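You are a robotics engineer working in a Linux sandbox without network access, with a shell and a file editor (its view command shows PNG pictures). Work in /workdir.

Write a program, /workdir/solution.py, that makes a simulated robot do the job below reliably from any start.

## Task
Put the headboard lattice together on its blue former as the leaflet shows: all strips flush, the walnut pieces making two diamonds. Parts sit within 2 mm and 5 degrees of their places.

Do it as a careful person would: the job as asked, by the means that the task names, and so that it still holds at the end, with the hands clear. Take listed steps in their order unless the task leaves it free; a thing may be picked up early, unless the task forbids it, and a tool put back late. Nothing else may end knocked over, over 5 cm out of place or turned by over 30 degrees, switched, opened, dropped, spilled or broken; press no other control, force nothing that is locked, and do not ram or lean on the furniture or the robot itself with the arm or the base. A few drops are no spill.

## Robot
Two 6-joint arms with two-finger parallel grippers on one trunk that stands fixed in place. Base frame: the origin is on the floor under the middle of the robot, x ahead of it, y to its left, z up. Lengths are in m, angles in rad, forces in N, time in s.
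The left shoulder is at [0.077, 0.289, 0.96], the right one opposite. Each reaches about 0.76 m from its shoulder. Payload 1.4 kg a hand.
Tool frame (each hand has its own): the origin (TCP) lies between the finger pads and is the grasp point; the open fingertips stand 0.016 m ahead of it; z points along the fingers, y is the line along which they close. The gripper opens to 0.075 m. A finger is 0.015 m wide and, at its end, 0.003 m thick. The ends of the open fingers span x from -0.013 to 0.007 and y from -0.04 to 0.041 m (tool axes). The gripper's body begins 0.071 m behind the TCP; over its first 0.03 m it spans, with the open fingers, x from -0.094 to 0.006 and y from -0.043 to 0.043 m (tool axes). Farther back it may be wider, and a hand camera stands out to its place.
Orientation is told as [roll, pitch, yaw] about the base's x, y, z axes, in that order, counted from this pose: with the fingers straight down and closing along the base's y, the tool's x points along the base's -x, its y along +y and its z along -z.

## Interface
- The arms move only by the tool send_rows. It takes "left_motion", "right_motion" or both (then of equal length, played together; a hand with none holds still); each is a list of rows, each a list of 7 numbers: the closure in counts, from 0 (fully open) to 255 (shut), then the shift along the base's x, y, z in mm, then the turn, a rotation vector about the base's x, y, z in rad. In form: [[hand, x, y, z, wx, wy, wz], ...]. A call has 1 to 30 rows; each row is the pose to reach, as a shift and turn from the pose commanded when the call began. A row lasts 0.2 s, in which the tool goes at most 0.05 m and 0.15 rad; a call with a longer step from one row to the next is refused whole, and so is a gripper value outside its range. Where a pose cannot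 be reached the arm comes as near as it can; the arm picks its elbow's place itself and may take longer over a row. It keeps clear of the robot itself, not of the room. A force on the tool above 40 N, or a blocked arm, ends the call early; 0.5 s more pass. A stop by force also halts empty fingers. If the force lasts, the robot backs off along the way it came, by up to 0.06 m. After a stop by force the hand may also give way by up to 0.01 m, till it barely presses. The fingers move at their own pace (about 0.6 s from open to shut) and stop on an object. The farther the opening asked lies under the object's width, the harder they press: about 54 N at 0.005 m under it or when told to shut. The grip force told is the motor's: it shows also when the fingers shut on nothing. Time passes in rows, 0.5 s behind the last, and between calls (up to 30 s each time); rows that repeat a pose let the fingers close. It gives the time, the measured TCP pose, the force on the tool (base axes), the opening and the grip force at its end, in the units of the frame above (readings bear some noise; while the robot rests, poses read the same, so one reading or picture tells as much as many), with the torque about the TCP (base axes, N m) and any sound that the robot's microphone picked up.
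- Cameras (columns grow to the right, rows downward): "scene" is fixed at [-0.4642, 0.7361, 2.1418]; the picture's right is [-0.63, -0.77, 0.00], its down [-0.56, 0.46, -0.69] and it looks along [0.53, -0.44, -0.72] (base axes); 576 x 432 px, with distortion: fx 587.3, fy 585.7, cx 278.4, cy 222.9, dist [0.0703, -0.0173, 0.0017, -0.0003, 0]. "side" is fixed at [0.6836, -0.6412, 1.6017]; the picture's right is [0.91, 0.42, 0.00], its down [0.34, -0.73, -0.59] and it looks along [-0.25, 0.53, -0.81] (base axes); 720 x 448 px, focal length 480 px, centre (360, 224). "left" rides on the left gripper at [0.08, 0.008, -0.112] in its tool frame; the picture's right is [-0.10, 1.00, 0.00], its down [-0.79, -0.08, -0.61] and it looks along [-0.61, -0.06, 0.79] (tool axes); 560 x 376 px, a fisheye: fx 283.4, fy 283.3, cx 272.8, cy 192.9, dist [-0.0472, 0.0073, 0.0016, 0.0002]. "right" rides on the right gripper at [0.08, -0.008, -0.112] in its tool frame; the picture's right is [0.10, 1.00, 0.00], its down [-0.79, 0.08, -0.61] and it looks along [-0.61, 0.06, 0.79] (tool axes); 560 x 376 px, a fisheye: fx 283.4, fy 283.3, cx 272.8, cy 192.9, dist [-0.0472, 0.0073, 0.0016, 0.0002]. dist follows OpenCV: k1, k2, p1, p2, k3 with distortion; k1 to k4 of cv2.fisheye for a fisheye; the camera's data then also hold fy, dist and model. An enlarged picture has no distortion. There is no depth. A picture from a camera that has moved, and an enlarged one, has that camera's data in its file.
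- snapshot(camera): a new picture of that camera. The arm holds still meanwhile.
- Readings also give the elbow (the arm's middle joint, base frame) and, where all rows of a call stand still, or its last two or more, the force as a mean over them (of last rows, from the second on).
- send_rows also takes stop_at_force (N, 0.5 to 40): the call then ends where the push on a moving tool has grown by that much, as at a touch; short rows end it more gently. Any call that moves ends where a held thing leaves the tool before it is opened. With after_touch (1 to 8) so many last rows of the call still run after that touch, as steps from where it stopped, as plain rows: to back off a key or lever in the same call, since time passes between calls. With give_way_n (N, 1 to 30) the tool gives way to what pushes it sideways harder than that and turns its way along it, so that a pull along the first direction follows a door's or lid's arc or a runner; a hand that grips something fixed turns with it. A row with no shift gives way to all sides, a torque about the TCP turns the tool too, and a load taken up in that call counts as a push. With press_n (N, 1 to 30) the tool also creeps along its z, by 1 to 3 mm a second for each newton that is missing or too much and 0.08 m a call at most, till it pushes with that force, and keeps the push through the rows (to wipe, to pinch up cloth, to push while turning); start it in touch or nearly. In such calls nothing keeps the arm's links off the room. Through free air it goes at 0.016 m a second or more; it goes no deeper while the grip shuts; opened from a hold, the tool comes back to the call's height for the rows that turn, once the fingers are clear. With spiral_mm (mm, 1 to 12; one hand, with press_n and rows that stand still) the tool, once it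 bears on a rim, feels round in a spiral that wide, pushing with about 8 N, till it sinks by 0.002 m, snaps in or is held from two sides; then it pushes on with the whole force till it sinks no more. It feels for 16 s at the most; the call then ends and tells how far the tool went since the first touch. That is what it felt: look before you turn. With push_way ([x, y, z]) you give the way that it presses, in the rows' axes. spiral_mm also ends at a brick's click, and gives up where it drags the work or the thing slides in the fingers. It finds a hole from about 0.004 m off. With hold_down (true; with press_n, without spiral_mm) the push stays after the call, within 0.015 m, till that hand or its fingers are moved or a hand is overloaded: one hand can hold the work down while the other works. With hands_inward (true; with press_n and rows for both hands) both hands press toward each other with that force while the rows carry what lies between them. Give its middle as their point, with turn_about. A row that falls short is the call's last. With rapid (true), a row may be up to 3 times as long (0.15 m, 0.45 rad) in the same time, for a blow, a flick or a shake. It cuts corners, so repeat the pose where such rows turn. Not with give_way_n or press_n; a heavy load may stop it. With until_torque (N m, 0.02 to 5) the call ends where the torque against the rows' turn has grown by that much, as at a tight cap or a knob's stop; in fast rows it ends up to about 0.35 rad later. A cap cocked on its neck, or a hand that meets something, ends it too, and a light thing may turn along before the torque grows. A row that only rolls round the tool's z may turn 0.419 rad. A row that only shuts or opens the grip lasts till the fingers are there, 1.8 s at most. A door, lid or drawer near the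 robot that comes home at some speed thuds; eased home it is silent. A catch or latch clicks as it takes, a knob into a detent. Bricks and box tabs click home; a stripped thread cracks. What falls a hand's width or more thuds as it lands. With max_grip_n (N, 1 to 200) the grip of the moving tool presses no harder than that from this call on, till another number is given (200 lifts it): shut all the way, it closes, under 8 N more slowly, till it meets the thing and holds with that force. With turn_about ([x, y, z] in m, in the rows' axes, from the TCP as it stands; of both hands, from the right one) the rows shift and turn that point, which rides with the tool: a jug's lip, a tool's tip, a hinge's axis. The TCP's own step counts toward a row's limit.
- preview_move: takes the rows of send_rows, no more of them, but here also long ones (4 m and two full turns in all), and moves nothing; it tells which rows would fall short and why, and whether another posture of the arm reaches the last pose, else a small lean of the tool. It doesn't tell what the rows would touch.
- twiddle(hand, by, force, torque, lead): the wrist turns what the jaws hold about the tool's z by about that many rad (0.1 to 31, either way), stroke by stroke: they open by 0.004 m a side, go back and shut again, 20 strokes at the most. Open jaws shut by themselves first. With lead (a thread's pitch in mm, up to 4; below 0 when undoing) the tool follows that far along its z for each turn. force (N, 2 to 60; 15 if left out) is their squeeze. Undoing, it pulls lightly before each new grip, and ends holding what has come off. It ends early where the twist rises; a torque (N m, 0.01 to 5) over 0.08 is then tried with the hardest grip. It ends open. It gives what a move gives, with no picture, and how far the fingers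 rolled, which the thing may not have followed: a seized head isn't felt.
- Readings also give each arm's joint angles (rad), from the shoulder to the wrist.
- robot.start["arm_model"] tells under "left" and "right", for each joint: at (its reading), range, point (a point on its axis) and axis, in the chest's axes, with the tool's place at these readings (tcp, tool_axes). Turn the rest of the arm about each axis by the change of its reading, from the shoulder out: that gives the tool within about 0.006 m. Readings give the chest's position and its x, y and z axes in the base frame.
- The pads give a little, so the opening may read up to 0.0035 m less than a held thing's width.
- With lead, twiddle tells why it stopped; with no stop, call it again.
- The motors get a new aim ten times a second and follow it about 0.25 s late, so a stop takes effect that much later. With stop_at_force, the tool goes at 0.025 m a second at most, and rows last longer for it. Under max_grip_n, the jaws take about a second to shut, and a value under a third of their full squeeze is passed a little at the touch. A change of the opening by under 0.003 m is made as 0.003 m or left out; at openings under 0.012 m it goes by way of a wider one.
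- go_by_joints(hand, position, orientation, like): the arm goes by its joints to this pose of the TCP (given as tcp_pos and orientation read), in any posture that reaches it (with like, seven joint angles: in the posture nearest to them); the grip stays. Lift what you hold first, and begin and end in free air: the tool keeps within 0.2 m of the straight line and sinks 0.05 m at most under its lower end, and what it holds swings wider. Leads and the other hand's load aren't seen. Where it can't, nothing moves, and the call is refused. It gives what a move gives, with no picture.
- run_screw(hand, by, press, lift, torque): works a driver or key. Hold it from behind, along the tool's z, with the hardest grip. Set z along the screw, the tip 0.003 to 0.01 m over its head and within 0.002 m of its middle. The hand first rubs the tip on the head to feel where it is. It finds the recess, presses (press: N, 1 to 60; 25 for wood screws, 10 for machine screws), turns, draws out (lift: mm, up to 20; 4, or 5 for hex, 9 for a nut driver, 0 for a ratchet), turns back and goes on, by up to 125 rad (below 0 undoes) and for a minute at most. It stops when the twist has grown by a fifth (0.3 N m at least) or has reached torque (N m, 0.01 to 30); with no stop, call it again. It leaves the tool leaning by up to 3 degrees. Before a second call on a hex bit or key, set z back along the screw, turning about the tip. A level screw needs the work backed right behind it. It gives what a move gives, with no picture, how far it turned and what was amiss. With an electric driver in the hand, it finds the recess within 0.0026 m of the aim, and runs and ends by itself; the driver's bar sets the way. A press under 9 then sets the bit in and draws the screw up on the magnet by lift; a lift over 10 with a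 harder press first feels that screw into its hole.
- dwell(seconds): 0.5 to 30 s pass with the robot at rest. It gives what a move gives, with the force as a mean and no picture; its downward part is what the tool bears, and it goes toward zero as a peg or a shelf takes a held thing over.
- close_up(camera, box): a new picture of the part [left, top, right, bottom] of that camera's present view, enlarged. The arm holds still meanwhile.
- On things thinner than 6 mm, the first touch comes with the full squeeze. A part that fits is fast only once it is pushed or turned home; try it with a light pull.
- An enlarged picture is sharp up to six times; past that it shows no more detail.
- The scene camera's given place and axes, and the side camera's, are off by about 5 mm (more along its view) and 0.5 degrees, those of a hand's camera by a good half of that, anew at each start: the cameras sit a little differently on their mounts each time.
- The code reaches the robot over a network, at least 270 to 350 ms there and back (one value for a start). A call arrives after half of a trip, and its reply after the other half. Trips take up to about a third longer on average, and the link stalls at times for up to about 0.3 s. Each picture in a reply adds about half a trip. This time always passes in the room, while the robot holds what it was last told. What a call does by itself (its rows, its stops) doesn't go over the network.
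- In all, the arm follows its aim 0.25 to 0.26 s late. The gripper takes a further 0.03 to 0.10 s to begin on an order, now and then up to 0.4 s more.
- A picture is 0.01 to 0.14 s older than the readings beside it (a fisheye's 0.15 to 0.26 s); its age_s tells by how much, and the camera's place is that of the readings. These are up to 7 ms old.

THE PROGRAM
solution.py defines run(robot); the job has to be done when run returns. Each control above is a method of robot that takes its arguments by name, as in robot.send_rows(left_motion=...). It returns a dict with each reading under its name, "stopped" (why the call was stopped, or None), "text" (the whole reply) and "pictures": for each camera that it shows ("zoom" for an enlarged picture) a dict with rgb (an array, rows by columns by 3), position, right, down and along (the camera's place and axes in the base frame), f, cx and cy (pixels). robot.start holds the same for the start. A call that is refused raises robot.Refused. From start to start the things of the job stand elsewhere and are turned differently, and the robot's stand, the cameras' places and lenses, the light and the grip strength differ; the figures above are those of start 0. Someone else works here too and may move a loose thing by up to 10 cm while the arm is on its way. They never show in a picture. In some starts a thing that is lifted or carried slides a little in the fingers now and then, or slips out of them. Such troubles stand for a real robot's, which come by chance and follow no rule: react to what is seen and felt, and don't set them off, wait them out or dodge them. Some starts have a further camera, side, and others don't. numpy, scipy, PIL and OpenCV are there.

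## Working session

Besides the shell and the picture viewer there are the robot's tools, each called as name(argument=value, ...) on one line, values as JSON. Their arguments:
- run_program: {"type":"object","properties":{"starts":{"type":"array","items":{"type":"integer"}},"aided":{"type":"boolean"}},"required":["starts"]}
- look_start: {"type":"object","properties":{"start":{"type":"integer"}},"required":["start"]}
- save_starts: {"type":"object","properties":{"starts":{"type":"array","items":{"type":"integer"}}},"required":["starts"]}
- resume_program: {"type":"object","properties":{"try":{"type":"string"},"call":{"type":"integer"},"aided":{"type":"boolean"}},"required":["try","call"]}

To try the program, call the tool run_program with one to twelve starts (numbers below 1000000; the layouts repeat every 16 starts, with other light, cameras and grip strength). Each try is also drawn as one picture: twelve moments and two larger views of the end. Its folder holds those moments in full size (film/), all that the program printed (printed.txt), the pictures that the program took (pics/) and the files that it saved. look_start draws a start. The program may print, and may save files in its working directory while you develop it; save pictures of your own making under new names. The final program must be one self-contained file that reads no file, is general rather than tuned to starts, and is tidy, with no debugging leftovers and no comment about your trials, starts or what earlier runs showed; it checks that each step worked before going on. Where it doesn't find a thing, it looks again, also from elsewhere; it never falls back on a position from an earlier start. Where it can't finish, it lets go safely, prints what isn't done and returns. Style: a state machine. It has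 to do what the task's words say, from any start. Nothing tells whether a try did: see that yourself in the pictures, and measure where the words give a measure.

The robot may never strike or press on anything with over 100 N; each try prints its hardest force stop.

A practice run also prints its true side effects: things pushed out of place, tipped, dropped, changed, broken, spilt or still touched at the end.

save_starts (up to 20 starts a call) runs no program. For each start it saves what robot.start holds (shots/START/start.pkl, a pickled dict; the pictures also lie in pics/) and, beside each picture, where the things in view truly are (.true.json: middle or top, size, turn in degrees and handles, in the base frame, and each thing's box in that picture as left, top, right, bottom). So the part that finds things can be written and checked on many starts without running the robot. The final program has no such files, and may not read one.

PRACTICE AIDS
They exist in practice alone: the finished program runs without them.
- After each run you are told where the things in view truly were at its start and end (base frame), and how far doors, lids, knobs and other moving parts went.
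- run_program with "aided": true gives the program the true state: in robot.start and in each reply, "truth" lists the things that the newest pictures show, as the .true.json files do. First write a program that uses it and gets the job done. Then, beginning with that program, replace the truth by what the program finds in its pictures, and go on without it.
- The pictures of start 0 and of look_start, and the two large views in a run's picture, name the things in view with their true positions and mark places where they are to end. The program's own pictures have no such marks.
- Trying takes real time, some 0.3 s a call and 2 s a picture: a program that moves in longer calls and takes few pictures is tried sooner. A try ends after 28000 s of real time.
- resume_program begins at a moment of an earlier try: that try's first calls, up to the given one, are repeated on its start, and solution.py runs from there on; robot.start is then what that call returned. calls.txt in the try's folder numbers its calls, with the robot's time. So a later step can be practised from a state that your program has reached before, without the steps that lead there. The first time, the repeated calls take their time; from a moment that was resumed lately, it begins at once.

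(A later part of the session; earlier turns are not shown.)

```bash
cd /workdir; ls; wc -l src/*.py dev/*.py; cat build.sh; cat src/a_geom.py src/b_shapes.py
```

```text
build.sh
dev
lay.py
lay2.py
mont.py
pics
runs
shots
solution.py
src
src_v1
start0
t1.py
t10.py
t11.py
t12.py
t2.py
t3.py
t4.py
t5.py
t6.py
t7.py
t8.py
t9.py
v
    99 src/a_geom.py
   132 src/b_shapes.py
   269 src/c_vision.py
   229 src/d_arm.py
    70 src/e_cal.py
    52 src/e_seat.py
   156 src/f_plan.py
   133 src/g_job.py
    32 dev/ba.py
    72 dev/base.py
    46 dev/bot.py
  1140 dev/core.py
    31 dev/ex.py
    41 dev/lab.py
    30 dev/show.py
    68 dev/tap.py
   129 dev/vis.py
  2729 total
#!/bin/bash
cd /workdir; cat src/[a-z]_*.py > dev/core.py
import functools
import itertools

import cv2
import numpy as np
from scipy.optimize import least_squares
from scipy.spatial import ConvexHull
from scipy.spatial.transform import Rotation

MM = 1e-3
DEG = np.pi / 180
X, Y, Z = np.eye(3)


class Trouble(Exception):
    """A step did not work out."""


# ---------------------------------------------------------------- geometry

def rot(vector):
    return cv2.Rodrigues(np.asarray(vector, float))[0]


def rotvec(matrix):
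    return Rotation.from_matrix(matrix).as_rotvec()


def frame(turn=np.eye(3), place=(0, 0, 0)):
    pose = np.eye(4)
    pose[:3, :3], pose[:3, 3] = turn, place
    return pose


def shift(vector):
    return frame(place=vector)


def turn_about(vector, point=(0, 0, 0)):
    turn = rot(vector)
    return frame(turn, point - turn @ point)


def inv(pose):
    return frame(pose[:3, :3].T, -pose[:3, :3].T @ pose[:3, 3])


def apply(pose, points):
    return np.asarray(points) @ pose[:3, :3].T + pose[:3, 3]


def unit(vectors):
    return vectors / (np.linalg.norm(vectors, axis=-1, keepdims=True) + 1e-12)


def angle_about(axis, start, end):
    """The turn about an axis that brings one direction toward another."""
    return np.arctan2(np.linalg.det([axis, start, end]), start @ end - (axis @ start) * (axis @ end))


def nearest_turn(matrix):
    left, _, right = np.linalg.svd(matrix)
    return left @ right


def gap(pose, goal):
    """The shift and the turn (six numbers) that lead from one pose to another."""
    return np.r_[goal[:3, 3] - pose[:3, 3], rotvec(goal[:3, :3] @ pose[:3, :3].T)]


def moved(pose, step):
    """The pose after such a shift and turn."""
    return frame(rot(step[3:]) @ pose[:3, :3], pose[:3, 3] + step[:3])


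def apart(pose, other):
    """How far apart two poses are, with turns counted at a lever of 0.12 m."""
    step = gap(pose, other)
    return max(np.linalg.norm(step[:3]), 0.12 * np.linalg.norm(step[3:]))


def line(start, goal, pace):
    """Poses on the straight way to a goal, at most pace apart."""
    step, count = gap(start, goal), int(np.ceil(apart(start, goal) / pace - 1e-6))
    return [moved(start, step * (i + 1) / count) for i in range(count)]


def level(place, yaw=0.0):
    return frame(rot(Z * yaw), place)


def yaw_of(pose):
    return np.arctan2(pose[1, 0], pose[0, 0])


def hand_pose(place, yaw=0.0, lean=0.0, roll=0.0):
    """Fingers down at a place, then rolled, leant forward and turned to a heading."""
    return frame(rot(Z * yaw) @ rot(-Y * lean) @ rot(X * roll) @ np.diag([-1.0, 1, -1]), place)


# ---------------------------------------------------------------- shapes (sizes in mm)

OTHER, BLUE, COMB, PALE, WALNUT, GREEN, HAND = range(7)
PITCH, NOTCH, HEIGHT = 70, 10.5, 20


class Shape:
    """Convex solids for casting rays at, and points along the edges for fitting."""

    def __init__(self):
        self.faces, self.stuff, self.corners = [], [], np.zeros((0, 3))
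        self.points, self.ways = np.zeros((0, 3)), np.zeros((0, 3))

    def solid(self, corners, stuff):
        corners = np.array(corners, float) * MM
        faces = np.unique(ConvexHull(corners).equations.round(7), axis=0)
        self.faces.append(np.resize(faces, (8, 4)))
        self.stuff.append(stuff)
        self.corners = np.vstack([self.corners, corners])

    def box(self, xs, ys, zs, stuff):
        self.solid(list(itertools.product(xs, ys, zs)), stuff)

    def outline(self, polygon, axis, low, high):
        """Adds the edges of a polygon drawn out along an axis; returns its corners."""
        a, b = (np.insert(np.array(polygon, float), axis, end, 1) for end in (low, high))
        for i in range(len(a)):
            for start, end in ((a[i - 1], a[i]), (b[i - 1], b[i]), (a[i], b[i])):
                length = np.linalg.norm(end - start)
                count = max(1, round((length - 2) / (2 if length < 30 else 3.2)))
                along = 1 + (length - 2) * (np.arange(count) + 0.5) / count
                way = (end - start) / length
                self.points = np.vstack([self.points, (start + along[:, None] * way) * MM])
                self.ways = np.vstack([self.ways, np.tile(way, (count, 1))])
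        return np.vstack([a, b])


def teeth(length, notches, width):
    """From where to where the wood stands between evenly spaced notches."""
    middles = (np.arange(notches) - (notches - 1) / 2) * PITCH
    ends = np.r_[-length / 2, np.c_[middles - width / 2, middles + width / 2].ravel(), length / 2]
    return ends.reshape(-1, 2)


def toothed(spans, root, tip, back):
    """The polygon of a comb-like profile."""
    zigzag = [p for a, b in spans for p in ((a, root), (a, tip), (b, tip), (b, root))]
    return [(spans[-1][1], back), (spans[0][0], back)] + zigzag[1:-1]


def strip_shape(length, notches, side):
    shape, spans, top = Shape(), teeth(length, notches, NOTCH), side * HEIGHT / 2
    shape.box((-length / 2, length / 2), (-5, 5), (-top, 0), PALE)
    for span in spans:
        shape.box(span, (-5, 5), (0, top), PALE)
    shape.outline(toothed(spans, 0, top, -top), 1, -5, 5)
    return shape


def diagonal_shape(length=84, width=8):
    shape, a, b = Shape(), length / 2, width / 2
    polygon = [(a, 0), (a - b, b), (b - a, b), (-a, 0), (b - a, -b), (a - b, -b)]
    shape.solid(shape.outline(polygon, 2, -HEIGHT / 2, HEIGHT / 2), WALNUT)
    return shape


def former_shape():
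    """The origin is the middle of the plate's top; the combs lie at both ends of y."""
    shape, spans = Shape(), teeth(187.6, 3, 10.8)
    shape.solid(shape.outline([(-95, -180), (95, -180), (95, 180), (-95, 180)], 2, -24, 0), BLUE)
    for end in (1, -1):
        tip, root, back = end * 150.2, end * 165.5, end * 180
        shape.box((spans[0][0], spans[-1][1]), (root, back), (0, 9), COMB)
        for span in spans:
            shape.box(span, (tip, root), (0, 9), COMB)
        shape.outline(toothed(spans, root, tip, back), 2, 0, 9)
    return shape


@functools.cache
def hand_shape(opening):
    """A little more than the gripper hides; the origin lies between the fingertips."""
    shape, half = Shape(), opening / MM / 2
    sections = [(1.5, -6.5, 4), (-20, -22.5, 8), (-75, -75, 32)]
    for side, part in itertools.product((1, -1), (sections[:2], sections[1:])):
        shape.solid([(x, side * (half + y), z) for z, back, thick in part
                     for x in (7.5, back) for y in (-1.5, thick)], HAND)
    shape.box((-95, 9), (-60, 60), (-130, -74), HAND)
    return shape


class Kind:
    def __init__(self, name, shape, length, width, bearing):
        self.name, self.shape, self.stuff = name, shape, shape.stuff[0]
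        self.length, self.width, self.bearing = length * MM, width * MM, bearing * MM


LONG = Kind("long strip", strip_shape(330, 5, 1), 330, 10, 165)
SHORT = Kind("short strip", strip_shape(190, 3, -1), 190, 10, 70)
DIAGONAL = Kind("walnut piece", diagonal_shape(), 84, 8, 42)
FORMER = former_shape()


def cast(bodies, rays):
    """Distance, material and surface normal where rays from the origin first meet a body."""
    far = 9.0
    distance, stuff, normal = np.full(len(rays), far), np.zeros(len(rays), int), np.zeros_like(rays)
    for shape, pose in bodies:
        near = np.flatnonzero(pierce_box(shape.corners.min(0), shape.corners.max(0), pose, rays))
        if not len(near):
            continue
        faces = np.array(shape.faces)
        normals = faces[..., :3] @ pose[:3, :3].T
        slope = np.tensordot(rays[near], normals, (1, 2)) + 1e-12
        depth = (normals @ pose[:3, 3] - faces[..., 3]) / slope
        enter, leave = np.where(slope < 0, depth, -far), np.where(slope > 0, depth, far).min(2)
        face, enter = enter.argmax(2), enter.max(2)
        enter = np.where((enter > 0) & (enter < leave), enter, far)
        solid = enter.argmin(1)
        rows = np.flatnonzero(enter.min(1) < distance[near])
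        solid, hit = solid[rows], near[rows]
        distance[hit], stuff[hit] = enter[rows, solid], np.array(shape.stuff)[solid]
        normal[hit] = normals[solid, face[rows, solid]]
    return distance, stuff, normal


def pierce_box(low, high, pose, rays):
    origin, ways = inv(pose)[:3, 3], rays @ pose[:3, :3] + 1e-12
    a, b = (low - origin) / ways, (high - origin) / ways
    return np.minimum(a, b).max(1) <= np.maximum(a, b).min(1)
```

```bash
cd /workdir; cat src/c_vision.py
```

```text
# ---------------------------------------------------------------- vision

# log(red / green) and log(blue / green) of each material
CHROMA = {BLUE: (-0.27, 0.22), COMB: (0.21, -0.21), PALE: (0.02, -0.115),
          WALNUT: (0.19, -0.14), GREEN: (-0.17, -0.05), HAND: (-0.02, 0.02)}
FISHEYE_FOCAL = 283


class Lens:
    """A hand camera's fisheye, or the plain lens of an enlarged picture."""

    def __init__(self, data):
        self.fisheye = data.get("model") == "fisheye"
        self.focal = np.array([data["f"], data.get("fy", data["f"])])
        self.centre = np.array([data["cx"], data["cy"]]) - 0.5 * self.fisheye
        self.series = np.r_[data["dist"][3::-1], 1] if self.fisheye else None

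    def project(self, points):
        if not self.fisheye:
            return points[..., :2] / np.maximum(points[..., 2:], 1e-6) * self.focal + self.centre
        radius = np.hypot(points[..., 0], points[..., 1]) + 1e-12
        angle = np.arctan2(radius, points[..., 2])
        bent = angle * np.polyval(self.series, angle ** 2)
        return points[..., :2] * (bent / radius)[..., None] * self.focal + self.centre


class Picture:
    """A hand camera's picture, with the camera's pose and what the gripper hides."""

    def __init__(self, rgb, lens, pose, hand, cast_of_light):
        self.rgb, self.lens, self.pose, self.hand = rgb, lens, pose, hand
        self.colour = cv2.GaussianBlur(rgb.astype(np.float32), (0, 0), 0.7)
        red, green, blue = np.moveaxis(np.log(self.colour + 8), 2, 0)
        tone = np.dstack([red - green - cast_of_light[0], blue - green - cast_of_light[1], green])
        self.tone = tone.astype(np.float32)
        lit = cv2.blur(self.colour.max(2), (3, 3)) > 3
        self.lit = cv2.erode(lit.astype(np.uint8), np.ones((7, 7)), borderValue=0)

    def local(self, bodies):
        """Bodies in the camera's frame."""
        return [(shape, inv(self.pose) @ pose) for shape, pose in bodies]

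    @staticmethod
    def read(image, pixels):
        flat = pixels.reshape(-1, pixels.shape[-2], 2).astype(np.float32)
        values = cv2.remap(image, flat, None, cv2.INTER_LINEAR, borderMode=cv2.BORDER_REPLICATE)
        return values.reshape(pixels.shape[:-1] + image.shape[2:])

    def in_view(self, points):
        return (points[..., 2] > 0.02) & (self.read(self.lit, self.lens.project(points)) > 0)

    def plan_view(self, points, known=()):
        """The tones at a grid of points, and what the gripper and known bodies show there."""
        points = apply(inv(self.pose), points)
        stuff = cast(self.local([self.hand, *known]), unit(points.reshape(-1, 3)))[1].reshape(points.shape[:-1])
        return self.read(self.tone, self.lens.project(points)), np.where(self.in_view(points), stuff, HAND)


def materials(tone):
    """The chance of each material for pixels of these tones."""
    score = np.full(tone.shape[:-1] + (7,), -4.5, np.float32)
    for stuff, (red, blue) in CHROMA.items():
        score[..., stuff] = -((tone[..., 0] - red) ** 2 + (tone[..., 1] - blue) ** 2) / (2 * 0.05 ** 2)
    score[..., COMB] -= 6 * np.maximum(4.4 - tone[..., 2], 0)
    score[..., PALE] -= 6 * np.maximum(3.9 - tone[..., 2], 0)
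    score[..., WALNUT] -= 8 * np.maximum(tone[..., 2] - 4.6, 0)
    chance = np.exp(score - score.max(-1, keepdims=True))
    return chance / chance.sum(-1, keepdims=True)


class Edges:
    """The points of a model's edges that should show in a picture."""

    def __init__(self, picture, bodies, others, every):
        points = np.vstack([apply(pose, shape.points[::every]) for shape, pose in bodies])
        ways = np.vstack([shape.ways[::every] @ pose[:3, :3].T for shape, pose in bodies])
        keep = picture.in_view(points[None])[0]
        points, ways = points[keep], ways[keep]
        distance = np.linalg.norm(points, axis=1)
        across = np.cross(unit(points), ways)
        pixel = distance / picture.lens.focal[0]
        aside = unit(across) * pixel[:, None]
        before, after = (cast(bodies + others, unit(points + side * aside)) for side in (-1, 1))
        nearest = np.minimum(before[0], after[0])
        keep = ((nearest > distance - 0.8 * MM - 3 * pixel) & (nearest < distance + 10 * MM)
                & (np.linalg.norm(across, axis=1) > 0.3) & (before[1] != HAND) & (after[1] != HAND)
                & ((before[1] != after[1]) | ((before[2] * after[2]).sum(1) < 0.9)))
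        self.points, self.before, self.after = points[keep], before[1][keep], after[1][keep]
        self.brighter = np.round((after[2] - before[2])[keep] @ picture.pose[2, :3])
        self.pixels = picture.lens.project(self.points)
        flow = np.stack([picture.lens.project(self.points + 1e-5 * axis) - self.pixels
                         for axis in np.eye(3)], -1) / 1e-5
        self.along = unit(np.einsum("nij,nj->ni", flow, ways[keep]))
        normal = self.along[:, ::-1] * (-1, 1)
        rate = np.einsum("ni,nij->nj", normal, flow)
        side = np.sign((rate * across[keep]).sum(1))[:, None]
        self.normal, self.rate = normal * side, rate * side

    def search(self, picture, radius):
        """How far off (px) the picture has each edge, and how sure that is."""
        close = radius < 6
        step = 0.5 if close else 1.0
        band = round(np.clip(radius / 3, 2, 5) / step)
        reach = int(radius / step) + band
        offsets = np.arange(-reach, reach + 1) * step
        lines = self.pixels[:, None] + offsets[:, None] * self.normal[:, None]
        lines = lines + np.multiply.outer((-1.2, 0, 1.2), self.along[:, None])
        chance = materials(picture.read(picture.tone, lines).mean(0))
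        colour = picture.read(picture.colour, lines).mean(0)
        rows, inner = np.arange(len(colour)), np.arange(band, len(offsets) - band)
        first, second = chance[rows, :, self.before], chance[rows, :, self.after]
        first, second = (np.where(self.before[:, None] == OTHER, 1 - second, first),
                         np.where(self.after[:, None] == OTHER, 1 - first, second))

        def means(values):
            total = np.cumsum(np.pad(values, ((0, 0), (1, 0))), 1) / band
            return total[:, inner] - total[:, inner - band], total[:, inner + band + 1] - total[:, inner + 1]

        change = -np.subtract(*means(second - first)) / 2
        lighter = -np.subtract(*means(np.log(colour[..., 1] + 8))) * self.brighter[:, None]
        crease = np.minimum(*means(first)) * np.where(self.brighter[:, None], np.clip(lighter / 0.4, 0, 1), 0.3 * close)
        score = np.where((self.before == self.after)[:, None], crease, 0.1 * close + np.clip(change, 0, 1))
        slope = np.linalg.norm(np.gradient(colour, step, axis=1), axis=2)
        peak = (slope[:, inner] >= slope[:, inner - 1]) & (slope[:, inner] > slope[:, inner + 1])
        contrast = np.minimum(slope[:, inner] / (colour[:, inner].mean(2) + 15) / 0.06, 1)
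        score = score * contrast * peak * np.exp(-0.5 * (offsets[inner] / radius) ** 2)
        best, score = inner[score.argmax(1)], score.max(1)
        a, b, c = (slope[rows, best + k] for k in (-1, 0, 1))
        found = offsets[best] + step * np.clip((a - c) / (2 * (a - 2 * b + c) - 1e-9), -1, 1)
        return found, np.where(score > 0.06, np.minimum(2 * score, 1), 0)


class Fit:
    """Moves a rigid group of (shape, pose in the group) until its edges lie on the picture's.

    doubt tells how far off the guess may be (shift and turn along the group's own axes),
    radius how far to search at first, in pixels of the fisheye.
    """

    def __init__(self, picture, group, guess, doubt, others=(), radius=12):
        others = picture.local([picture.hand, *others])
        start = pose = inv(picture.pose) @ guess
        axes = np.kron(np.eye(2), start[:3, :3])
        prior = axes @ np.diag(np.asarray(doubt, float) ** -2) @ axes.T
        self.pose, self.quality, self.count = guess, 0.0, 0
        self.points, self.good = np.zeros((0, 3)), np.zeros(0)
        widest = radius * picture.lens.focal[0] / FISHEYE_FOCAL
        for radius in np.geomspace(widest, 2, int(np.log(widest) / 0.45) + 1):
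            edges = Edges(picture, [(shape, pose @ at) for shape, at in group], others, 2 if radius > 6 else 1)
            if len(edges.points) < 8:
                return
            found, sure = edges.search(picture, radius)
            rates = np.c_[edges.rate, np.cross(edges.points - pose[:3, 3], edges.rate)]
            step = np.zeros(6)
            for scale in np.geomspace(radius, max(0.4, radius / 6), 6):
                weight = sure / (1 + ((rates @ step - found) / scale) ** 2) ** 2 / (2 * scale) ** 2
                self.information = rates.T @ (rates * weight[:, None])
                step = np.linalg.solve(self.information + prior,
                                       rates.T @ (weight * found) - prior @ gap(start, pose))
            pose = moved(pose, step)
        clear = (edges.before != edges.after) | (edges.brighter != 0)
        self.seen, self.pose = pose, picture.pose @ pose
        self.points = apply(inv(pose), edges.points[clear])
        self.good = (sure * (np.abs(rates @ step - found) < (1 if picture.lens.fisheye else 1.5)))[clear]
        self.count, self.quality = self.good.sum(), self.good.sum() / max(clear.sum(), 8)
        self.pixels = edges.pixels[clear]  # DEV

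    def ends(self, kind):
        """How well the worse and the better end of a part agree with the picture."""
        margin = 4.5 * MM if kind is DIAGONAL else 0.5 * MM
        ends = [self.good[side * self.points[:, 0] > kind.length / 2 - margin] for side in (1, -1)]
        return sorted(end.sum() / max(len(end), 4) for end in ends)


def grid_around(middle, half, cell):
    steps = np.arange(-half, half + cell / 2, cell)
    return np.stack(np.meshgrid(steps, steps, [0.0]), -1)[:, :, 0] + middle


def best_matches(evidence, grid, template, yaws, size, count):
    """The level poses at which template(along, across) agrees best with a plan view."""
    cell = grid[0, 1, 0] - grid[0, 0, 0]
    steps = np.arange(-round(size / cell), round(size / cell) + 1) * cell
    xs, ys = np.meshgrid(steps, steps)
    best, heading = np.full(evidence.shape, -np.inf, np.float32), np.zeros(evidence.shape)
    for yaw in yaws:
        kernel = template(np.abs(xs * np.cos(yaw) + ys * np.sin(yaw)), np.abs(ys * np.cos(yaw) - xs * np.sin(yaw)))
        score = cv2.filter2D(evidence.astype(np.float32), -1, kernel.astype(np.float32), borderType=cv2.BORDER_CONSTANT)
        heading[score > best] = yaw
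        best = np.maximum(best, score)
    matches = []
    for _ in range(count):
        at = np.unravel_index(best.argmax(), best.shape)
        matches.append((float(best[at]), level(grid[at], heading[at])))
        local = np.abs(apply(inv(matches[-1][1]), grid))
        best[(local[..., 0] < 0.7 * size) & (local[..., 1] < 12 * MM)] = -np.inf
    return matches


def spot_former(picture, height):
    """A rough pose of the former, or None."""
    grid = grid_around(np.array([0.5, 0.0, height]), 0.5, 5 * MM)
    tone, stuff = picture.plan_view(grid)

    def template(x, y):
        inside = (x < 0.095) & (y < 0.15)
        return inside / inside.sum()

    evidence = (1.5 * materials(tone)[..., BLUE] - 0.5) * (stuff != HAND)
    score, pose = best_matches(evidence, grid, template, np.arange(-90, 90, 4) * DEG, 0.18, 1)[0]
    return pose if score > 0.3 else None


def spot_parts(picture, kind, middle, half, known):
    """Rough poses of bars of this kind's size and colour within a square."""
    grid = grid_around(middle, half, 2.5 * MM)
    tone, stuff = picture.plan_view(grid, known)
    evidence = materials(tone)[..., kind.stuff] * ~np.isin(stuff, (HAND, COMB, kind.stuff))
    if kind.stuff == PALE:
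        evidence *= np.clip((tone[..., 2] - 4.7) / 0.3, 0, 1)

    def template(along, across):
        bar = (along < kind.length / 2) & (across < 4 * MM)
        flanks = (along < kind.length / 2) & (across > 15 * MM) & (across < 22 * MM)
        beyond = (along > kind.length / 2 + 8 * MM) & (along < kind.length / 2 + 25 * MM) & (across < 4 * MM)
        return bar / bar.sum() - 0.7 * flanks / flanks.sum() - 0.5 * beyond / beyond.sum()

    yaws = np.arange(-np.pi / 2, np.pi / 2, 8 * MM / kind.length)
    matches = best_matches(evidence, grid, template, yaws, kind.length / 2 + 25 * MM, 12)
    return [pose for score, pose in matches if score > 0.2]


def fit_loose(picture, kind, guess, known, radius=12):
    """Fits a part that may stand on the board or the bench, or lean from one to the other."""
    doubt = (0.01, 0.008, 0.008, 0.05, 0.1, 0.1) if kind is DIAGONAL else (0.01, 0.008, 0.008, 0.03, 0.03, 0.05)
    return Fit(picture, [(kind.shape, np.eye(4))], guess, doubt, known, radius)


def find_parts(picture, kind, middle, half, known):
    """The fits of the whole parts of a kind around a point of the board, in whatever attitude."""
    fits, eye, share = [], picture.pose[:3, 3], 0.5 if kind is DIAGONAL else 1
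    for spot in spot_parts(picture, kind, middle + Z * share * HEIGHT * MM, half, known):
        tries = []
        for roll in (0, 90) if kind is DIAGONAL else (0, 90, -90, 180):
            height = HEIGHT * MM if roll % 180 == 0 else kind.width
            place = eye + (spot[:3, 3] - eye) * (middle[2] + share * height - eye[2]) / (spot[2, 3] - eye[2])
            guess = level((*place[:2], middle[2] + height / 2), yaw_of(spot)) @ frame(rot(X * roll * DEG))
            tries.append(fit_loose(picture, kind, guess, known))
        best = max(tries, key=lambda fit: fit.quality)
        fresh = all(np.linalg.norm(gap(fit.pose, best.pose)[:3]) > 0.01 for fit in fits)
        if best.quality > 0.55 and best.ends(kind)[0] > 0.25 and fresh:
            fits.append(best)
    return fits


def spot_fingertip(picture, near):
    """The pixel of a dark fingertip that points up the picture before the blue plate, or None."""
    steps = np.arange(-22, 22, 0.25)
    pixels = np.stack(np.meshgrid(steps, steps), -1) + near
    blue = picture.read(picture.colour, pixels)[..., 2]
    dark, light = np.percentile(blue, (2, 60))
    _, labels = cv2.connectedComponents((blue < dark + 0.4 * (light - dark)).astype(np.uint8))
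    rows, columns = np.nonzero(labels == np.bincount(labels[-1][labels[-1] > 0], minlength=2)[1:].argmax() + 1)
    if light < 1.8 * dark or len(rows) < 400 or rows.min() < 8:
        return None
    top = rows < rows.min() + 12
    return pixels[rows[top], columns[top]].mean(0) if np.ptp(columns[top]) < 40 else None
```

```bash
cd /workdir; cat src/d_arm.py src/e_cal.py src/e_seat.py
```

```text
# ---------------------------------------------------------------- arms

JOINTS = [0, 1, 3, 4, 5, 6]
TIP = shift((0.5 * MM, 0, 16 * MM))       # from the TCP to the point between the fingertips
WIDE = 75 * MM
STRAIGHT_ELBOW, LEAST_BEND = 0.24, 0.2
STIFFNESS = np.array([80, 80, 80, 10, 10, 10])     # of the joints, N m / rad
# What is learnt about an arm: joint offsets, sag under load, base shift, camera tilt.
DOUBT = np.r_[np.full(6, 0.06), np.full(4, 0.1), np.full(3, 0.015), np.full(3, 0.007)]


class Arm:
    """One arm. All poses are true poses of the point between the fingertips."""

    def __init__(self, robot, readings, side):
        self.robot, self.readings, self.side = robot, readings, side
        self.sign = 1 if side == "left" else -1
        model, chest = readings["arm_model"][side], np.array(readings["chest position"])
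        self.home, self.limits = np.array(model["at"])[JOINTS], np.array(model["range"])[JOINTS]
        self.pivots, self.axes = np.array(model["point"])[JOINTS] + chest, unit(np.array(model["axis"])[JOINTS])
        self.home_pose = frame(nearest_turn(np.array(model["tool_axes"]).T), model["tcp"] + chest) @ TIP
        self.base = self.pivots[0]
        self.wrist = self.pivots[5] + self.axes[5] * ((self.pivots[4] - self.pivots[5]) @ self.axes[5])
        self.take_readings()
        self.lens = Lens(readings["pictures"][side])
        self.picture_size = np.array(readings["pictures"][side]["rgb"].shape[1::-1])
        self.told_mount = inv(self.told) @ self.told_camera(readings["pictures"][side])
        self.errors, self.mount_shift, self.cast_of_light = np.zeros(len(DOUBT)), np.zeros(3), np.zeros(2)
        self.opening = WIDE

    # ---- kinematics

    def take_readings(self):
        turn = Rotation.from_euler("xyz", self.reading("orientation")).as_matrix()
        self.told = frame(turn, self.reading("tcp_pos")) @ hand_pose((0, 0, 0)) @ TIP
        self.joints = np.array(self.reading("joint angles"))[JOINTS]

    def reading(self, name):
        return self.readings[f"{self.side}_{name}"]

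    @staticmethod
    def told_camera(data):
        return frame(nearest_turn(np.array([data["right"], data["down"], data["along"]]).T), data["position"])

    def chain(self, joints):
        pose, pivots, axes = np.eye(4), [], []
        for pivot, axis, angle in zip(self.pivots, self.axes, joints - self.home):
            pivots.append(apply(pose, pivot))
            axes.append(pose[:3, :3] @ axis)
            pose = pose @ turn_about(axis * angle, pivot)
        return pose @ self.home_pose, np.array(pivots), np.array(axes)

    def slack(self, joints, errors, links=None):
        """How far the joints truly stand from their readings."""
        told, pivots, axes = links or self.chain(joints)
        load = (np.cross(apply(told, (-0.04, 0, -0.11)) - pivots, -Z) * axes).sum(1)
        return errors[:6] + np.r_[0, errors[6:10] * load[1:5], 0]

    def model(self, joints, errors):
        """The pose as read and the true pose at these joint readings, and the Jacobian."""
        told, pivots, axes = links = self.chain(joints)
        true = self.chain(joints + self.slack(joints, errors, links))[0]
        return told, shift(errors[10:13]) @ true, np.c_[np.cross(axes, told[:3, 3] - pivots), axes].T

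    def correction(self, joints, errors):
        told, true, _ = self.model(joints, errors)
        return true @ inv(told)

    def mount(self, errors):
        return frame(rot(errors[13:16]), self.mount_shift) @ self.told_mount

    @property
    def pose(self):
        return self.correction(self.joints, self.errors) @ self.told

    def true_angles(self, goal):
        """The joints' true angles at a pose, or None where the arm is too short."""
        (_, shoulder, _, elbow_end, _, _), (up, pitch, _, _, sway, spin) = self.pivots, self.axes
        finger = self.home_pose[:3, 2]
        wrist = apply(goal @ inv(self.home_pose), self.wrist) - self.errors[10:13] - self.base
        swing = angle_about(up, self.wrist - self.base, wrist)
        turn, wrist = rot(-swing * up) @ goal[:3, :3], rot(-swing * up) @ wrist
        tilt = angle_about(pitch, finger, turn[:, 2])
        turn = rot(-tilt * pitch) @ turn
        side = angle_about(sway, finger, turn[:, 2])
        roll = angle_about(spin, self.home_pose[:3, 1], rot(-side * sway) @ turn[:, 1])
        span = wrist + self.base - shoulder - rot(tilt * pitch) @ (self.wrist - elbow_end)
        upper, lower = np.diff(self.pivots[1:4], axis=0)
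        cosine = (span @ span - upper @ upper - lower @ lower) / (2 * np.sqrt((upper @ upper) * (lower @ lower)))
        if abs(cosine) > np.cos(LEAST_BEND):
            return None
        bend = np.arccos(cosine) - angle_about(pitch, upper, lower)
        lift = angle_about(pitch, upper + rot(bend * pitch) @ lower, span)
        angles = self.home + (swing, lift, bend, tilt - lift - bend, side, roll)
        middle = self.limits.mean(1)
        return (angles - middle + np.pi) % (2 * np.pi) - np.pi + middle

    def solve(self, goal):
        """The joint readings at a pose, or None."""
        angles = self.true_angles(goal)
        if angles is None:
            return None
        joints = angles - self.slack(angles - self.errors[:6], self.errors)
        return joints if (np.abs(joints - self.limits.mean(1)) < np.diff(self.limits).ravel() / 2 - 0.04).all() else None

    def strain(self, goal):
        """0 for an easy posture, about 1 close to the arm's limits, infinite beyond them."""
        angles = self.true_angles(goal)
        room = 0 if angles is None else np.abs(angles - self.errors[:6] - self.limits.mean(1)) - np.diff(self.limits).ravel() / 2
        room = -np.max(room)
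        if room < 0.07:
            return np.inf
        return max(0, 1 - (angles[2] - STRAIGHT_ELBOW - LEAST_BEND) / 0.7) ** 2 + max(0, 1.2 - room / 0.3) ** 2

    def deflection(self, wrench):
        """By how much a command has to lie beyond the hand for it to push with this force and torque."""
        jacobian = self.model(self.joints, self.errors)[2]
        return jacobian @ (jacobian.T @ wrench / STIFFNESS)

    # ---- motion

    def follow(self, goals, **options):
        """Plays one row for each pose, as steps from where the hand stands; tells why it stopped."""
        joints, origin, poses = self.joints, self.told @ inv(TIP), []
        for goal in goals:
            reached = self.solve(goal)
            joints = joints if reached is None else reached
            last = poses[-1] if poses else origin
            step = gap(last, inv(self.correction(joints, self.errors)) @ goal @ inv(TIP))
            count = int(max(np.linalg.norm(step[:3]) / 0.045, np.linalg.norm(step[3:]) / 0.14)) + 1
            poses += [moved(last, step * (i + 1) / count) for i in range(count)]
        while poses:
            count = 30 if options else 20
            batch, poses = poses[:count], poses[count:]
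            stopped = self.send([gap(origin, pose) for pose in batch], **options)
            if stopped:
                return stopped
            origin = batch[-1]
        return None

    def play(self, path):
        """Plays a path of commands whose first pose stands for the present command."""
        turn = inv(self.correction(self.joints, self.errors))
        poses = [turn @ pose @ inv(TIP) for pose in path]
        for first in range(0, len(poses) - 1, 30):
            stopped = self.send([gap(poses[first], pose) for pose in poses[first + 1:first + 31]])
            if stopped:
                raise Trouble(f"the {self.side} arm was stopped: {stopped}")

    def send(self, steps, **options):
        closure = float(np.clip(255 * (1 - self.opening / WIDE), 0, 255))
        rows = [[closure, *map(float, step[:3] / MM), *map(float, step[3:])] for step in steps]
        reply = self.robot.send_rows(**{f"{self.side}_motion": rows}, **options)
        self.readings.update(reply)
        self.take_readings()
        return reply["stopped"]

    def free_move(self, goals):
        stopped = self.follow(goals + goals[-1:])
        if stopped:
            raise Trouble(f"the {self.side} arm was stopped: {stopped}")

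    def glide(self, goal, pace=15 * MM):
        """Goes straight to a pose, by about pace in a row."""
        self.free_move(line(self.pose, goal, pace))

    def settle(self, goal, within=1.0 * MM, pace=6 * MM, tries=4):
        """Goes straight to a pose and makes up for what the soft joints leave."""
        for _ in range(tries):
            if apart(self.pose, goal) < within:
                break
            self.glide(goal, pace)

    def raised(self, pose, floor):
        """The pose lifted to a height, and drawn in toward the arm's base if need be."""
        up, inward = Z * max(0, floor - pose[2, 3]), unit((self.base - pose[:3, 3]) * (1, 1, 0))
        poses = [shift(up + inward * back) @ pose for back in (0, 0.015, 0.03, 0.05)] if up.any() else [pose]
        return next((pose for pose in poses if self.solve(pose) is not None), poses[0])

    def travel(self, goal, floor):
        """Goes to a pose by way of the joints, crossing over no lower than floor."""
        start = self.pose
        first, last = self.raised(start, floor), self.raised(goal, floor)
        begin, end = self.solve(first), self.solve(last)
        if end is None:
            raise Trouble(f"a pose is out of the {self.side} arm's reach")
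        begin, path = self.joints if begin is None else begin, []
        count = int(max(np.abs(end - begin).max() / 0.09, np.linalg.norm(gap(first, last)[:3]) / 0.03)) + 2
        for share in 0.5 - 0.5 * np.cos(np.linspace(0, np.pi, count + 1)[1:]):
            pose = self.model(begin + share * (end - begin), self.errors)[1]
            pose[2, 3] = max(pose[2, 3], first[2, 3] + share * (last[2, 3] - first[2, 3]))
            path.append(pose)
        self.free_move(line(start, first, 0.02) + path + line(last, goal, 0.02))

    def grip(self, opening):
        self.opening = opening
        self.send([np.zeros(6)] * 2)
        return self.reading("gripper_width")

    # ---- sight

    def look(self, points=None):
        """A picture; given points that fill little of the view, an enlarged one of them."""
        box = None
        if points is not None:
            pixels = self.lens.project(apply(inv(self.pose @ self.mount(self.errors)), points))
            low, high = np.clip([pixels.min(0) - 14, pixels.max(0) + 14], 0, self.picture_size)
            if 10 < (high - low).min() and (high - low).max() < 240:
                half = max((high - low).max(), 90) / 2
                middle = np.clip((low + high) / 2, half, self.picture_size - half)
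                box = [int(edge) for edge in np.r_[middle - half, middle + half]]
        if box:
            data = self.robot.close_up(camera=self.side, box=box)["pictures"]["zoom"]
        else:
            data = self.robot.snapshot(camera=self.side)["pictures"][self.side]
        self.told = self.told_camera(data) @ inv(self.told_mount)
        pose = self.pose
        hand = hand_shape(self.reading("gripper_width")), pose
        return Picture(data["rgb"], Lens(data), pose @ self.mount(self.errors), hand, self.cast_of_light)

    def sighting_pose(self, target, distance, yaw, lean, roll=0.0):
        """The hand's pose from which the camera sees a point this far beyond the fingertips."""
        pose = hand_pose(target, yaw, lean, roll)
        return pose @ shift(unit(self.told_mount[:3, 3]) * distance)

    def bearing(self, point):
        return np.arctan2(point[1] - self.base[1], point[0] - self.base[0])


# ---------------------------------------------------------------- calibration

APEX = (5.5 * MM, 1.0 * MM, -1.5 * MM)    # what shows as a finger's tip, from its inner end


def fingertip_points(opening):
    return np.array([(APEX[0], side * (opening / 2 + APEX[1]), APEX[2]) for side in (1, -1)])


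class Calibration:
    """Learns each arm's errors and the former's pose from sightings of the former."""

    def __init__(self, arms, former):
        self.arms, self.former, self.height = arms, former, former[2, 3]
        self.sightings, self.tips = [], {arm: [] for arm in arms}

    def add(self, arm, picture, fit):
        wrist = apply(inv(picture.pose) @ arm.pose, (0, 0, -0.12))
        lever = np.eye(6)
        lever[:3, 3:] = np.cross(fit.seen[:3, 3] - wrist, np.eye(3))
        play = lever * np.repeat((0.6 * MM, 0.15 * DEG), 3)
        spread = 4 * np.linalg.inv(fit.information + np.eye(6)) + play @ play.T
        self.sightings.append((arm, arm.joints, arm.told, fit.seen, np.linalg.inv(np.linalg.cholesky(spread))))
        self.learn_light(arm, picture, fit.seen)
        self.learn_mount(arm, picture)
        self.solve()

    @staticmethod
    def learn_light(arm, picture, seen):
        points = apply(seen, grid_around(np.zeros(3), 0.08, 0.01))
        tones, colours = (picture.read(image, arm.lens.project(points)) for image in (picture.tone, picture.colour))
        plate = tones[picture.in_view(points) & (tones[..., 1] - tones[..., 0] > 0.3) & (colours.max(-1) < 250)]
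        if len(plate) > 30:
            arm.cast_of_light = arm.cast_of_light + 0.7 * (np.median(plate[:, :2], 0) - CHROMA[BLUE])

    def learn_mount(self, arm, picture):
        """Shifts the camera on its mount until the fingertips show where they are."""
        points = fingertip_points(arm.reading("gripper_width"))
        for point, near in zip(points, arm.lens.project(apply(inv(arm.mount(arm.errors)), points))):
            pixel = spot_fingertip(picture, near)
            if pixel is not None:
                self.tips[arm].append((point, pixel))
        if self.tips[arm]:
            points, pixels = (np.array(column) for column in zip(*self.tips[arm]))

            def misses(offset):
                mount = frame(rot(arm.errors[13:16]), offset * MM) @ arm.told_mount
                return np.r_[(arm.lens.project(apply(inv(mount), points)) - pixels).ravel(), offset / 20]

            arm.mount_shift = least_squares(misses, arm.mount_shift / MM, loss="soft_l1").x * MM

    def solve(self):
        def unpack(state):
            errors = dict(zip(self.arms, state[:-4].reshape(len(self.arms), -1) * DOUBT))
            return errors, level(state[-4:-1], state[-1])

        def misses(state):
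            errors, former = unpack(state)
            terms = [state[:-4], [(state[-2] - self.height) / 0.01]]
            for arm, joints, told, seen, weight in self.sightings:
                camera = arm.correction(joints, errors[arm]) @ told @ arm.mount(errors[arm])
                terms.append(weight @ gap(inv(camera) @ former, seen))
            return np.concatenate(terms)

        state = np.r_[np.ravel([arm.errors / DOUBT for arm in self.arms]), self.former[:3, 3], yaw_of(self.former)]
        errors, self.former = unpack(least_squares(misses, state, method="lm", max_nfev=250).x)
        for arm in self.arms:
            arm.errors = errors[arm]



# ---------------------------------------------------------------- seating by touch

class Seating:
    """Guides a held part into its place, along the walls that it meets.

    A stance tells, in the place's frame (mm, degrees, N), where the part's underside is meant to be and how
    hard it is to push: x along it, ya, za and yb, zb at its two bearing points a and b, and its roll.
    signs mirrors the frame, which chooses the end that goes in first and the side that it comes from.
    """

    NAMES = ("x", "ya", "za", "yb", "zb", "roll", "fx", "fya", "fza", "fyb", "fzb")

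    def __init__(self, arm, kind, place, hold, signs):
        self.arm, self.kind, self.place, self.hold = arm, kind, place, hold
        self.mirror = np.diag([*signs, 1.0, 1.0])
        self.points = np.array([(side * kind.bearing, 0, -HEIGHT / 2 * MM) for side in (1, -1)])
        self.stance = np.zeros(len(self.NAMES))

    def hand_at(self, stance):
        x, ya, za, yb, zb = np.array(stance[:5]) * MM
        slope, foot = np.array([0, zb - za, ya - yb]) / (2 * self.kind.bearing), self.points.mean(0)
        pose = shift((x, (ya + yb) / 2, (za + zb) / 2)) @ turn_about(slope, foot) @ turn_about(X * stance[5] * DEG, foot)
        return self.place @ self.mirror @ pose @ self.mirror @ self.hold

    def now(self):
        """The stance that the readings tell."""
        pose = self.mirror @ inv(self.place) @ self.arm.pose @ inv(self.hold) @ self.mirror
        a, b = (apply(pose, self.points) - self.points) / MM
        values = ((a[0] + b[0]) / 2, *a[1:], *b[1:], np.arctan2(pose[2, 1], pose[2, 2]) / DEG, 0, 0, 0, 0, 0)
        return dict(zip(self.NAMES, values))

    def command(self, stance):
        hand = self.hand_at(stance)
        forces = np.array([stance[6:9], (0, *stance[9:])]) @ (self.place @ self.mirror)[:3, :3].T
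        levers = apply(hand @ inv(self.hold) @ self.mirror, self.points) - hand[:3, 3]
        return moved(hand, self.arm.deflection(np.r_[forces.sum(0), np.cross(levers, forces).sum(0)]))

    def start(self):
        self.stance = np.array(list(self.now().values()))

    def play(self, *moves):
        """Plays moves of (rows, changes of the stance) in one go; returns the stance reached."""
        path = [self.command(self.stance)]
        for rows, changes in moves:
            begin, end = self.stance, self.stance.copy()
            end[[self.NAMES.index(name) for name in changes]] = list(changes.values())
            path += [self.command(stance) for stance in np.linspace(begin, end, rows + 1)[1:]]
            self.stance = end
        self.arm.play(path + path[-1:] * 2)
        return self.now()
```

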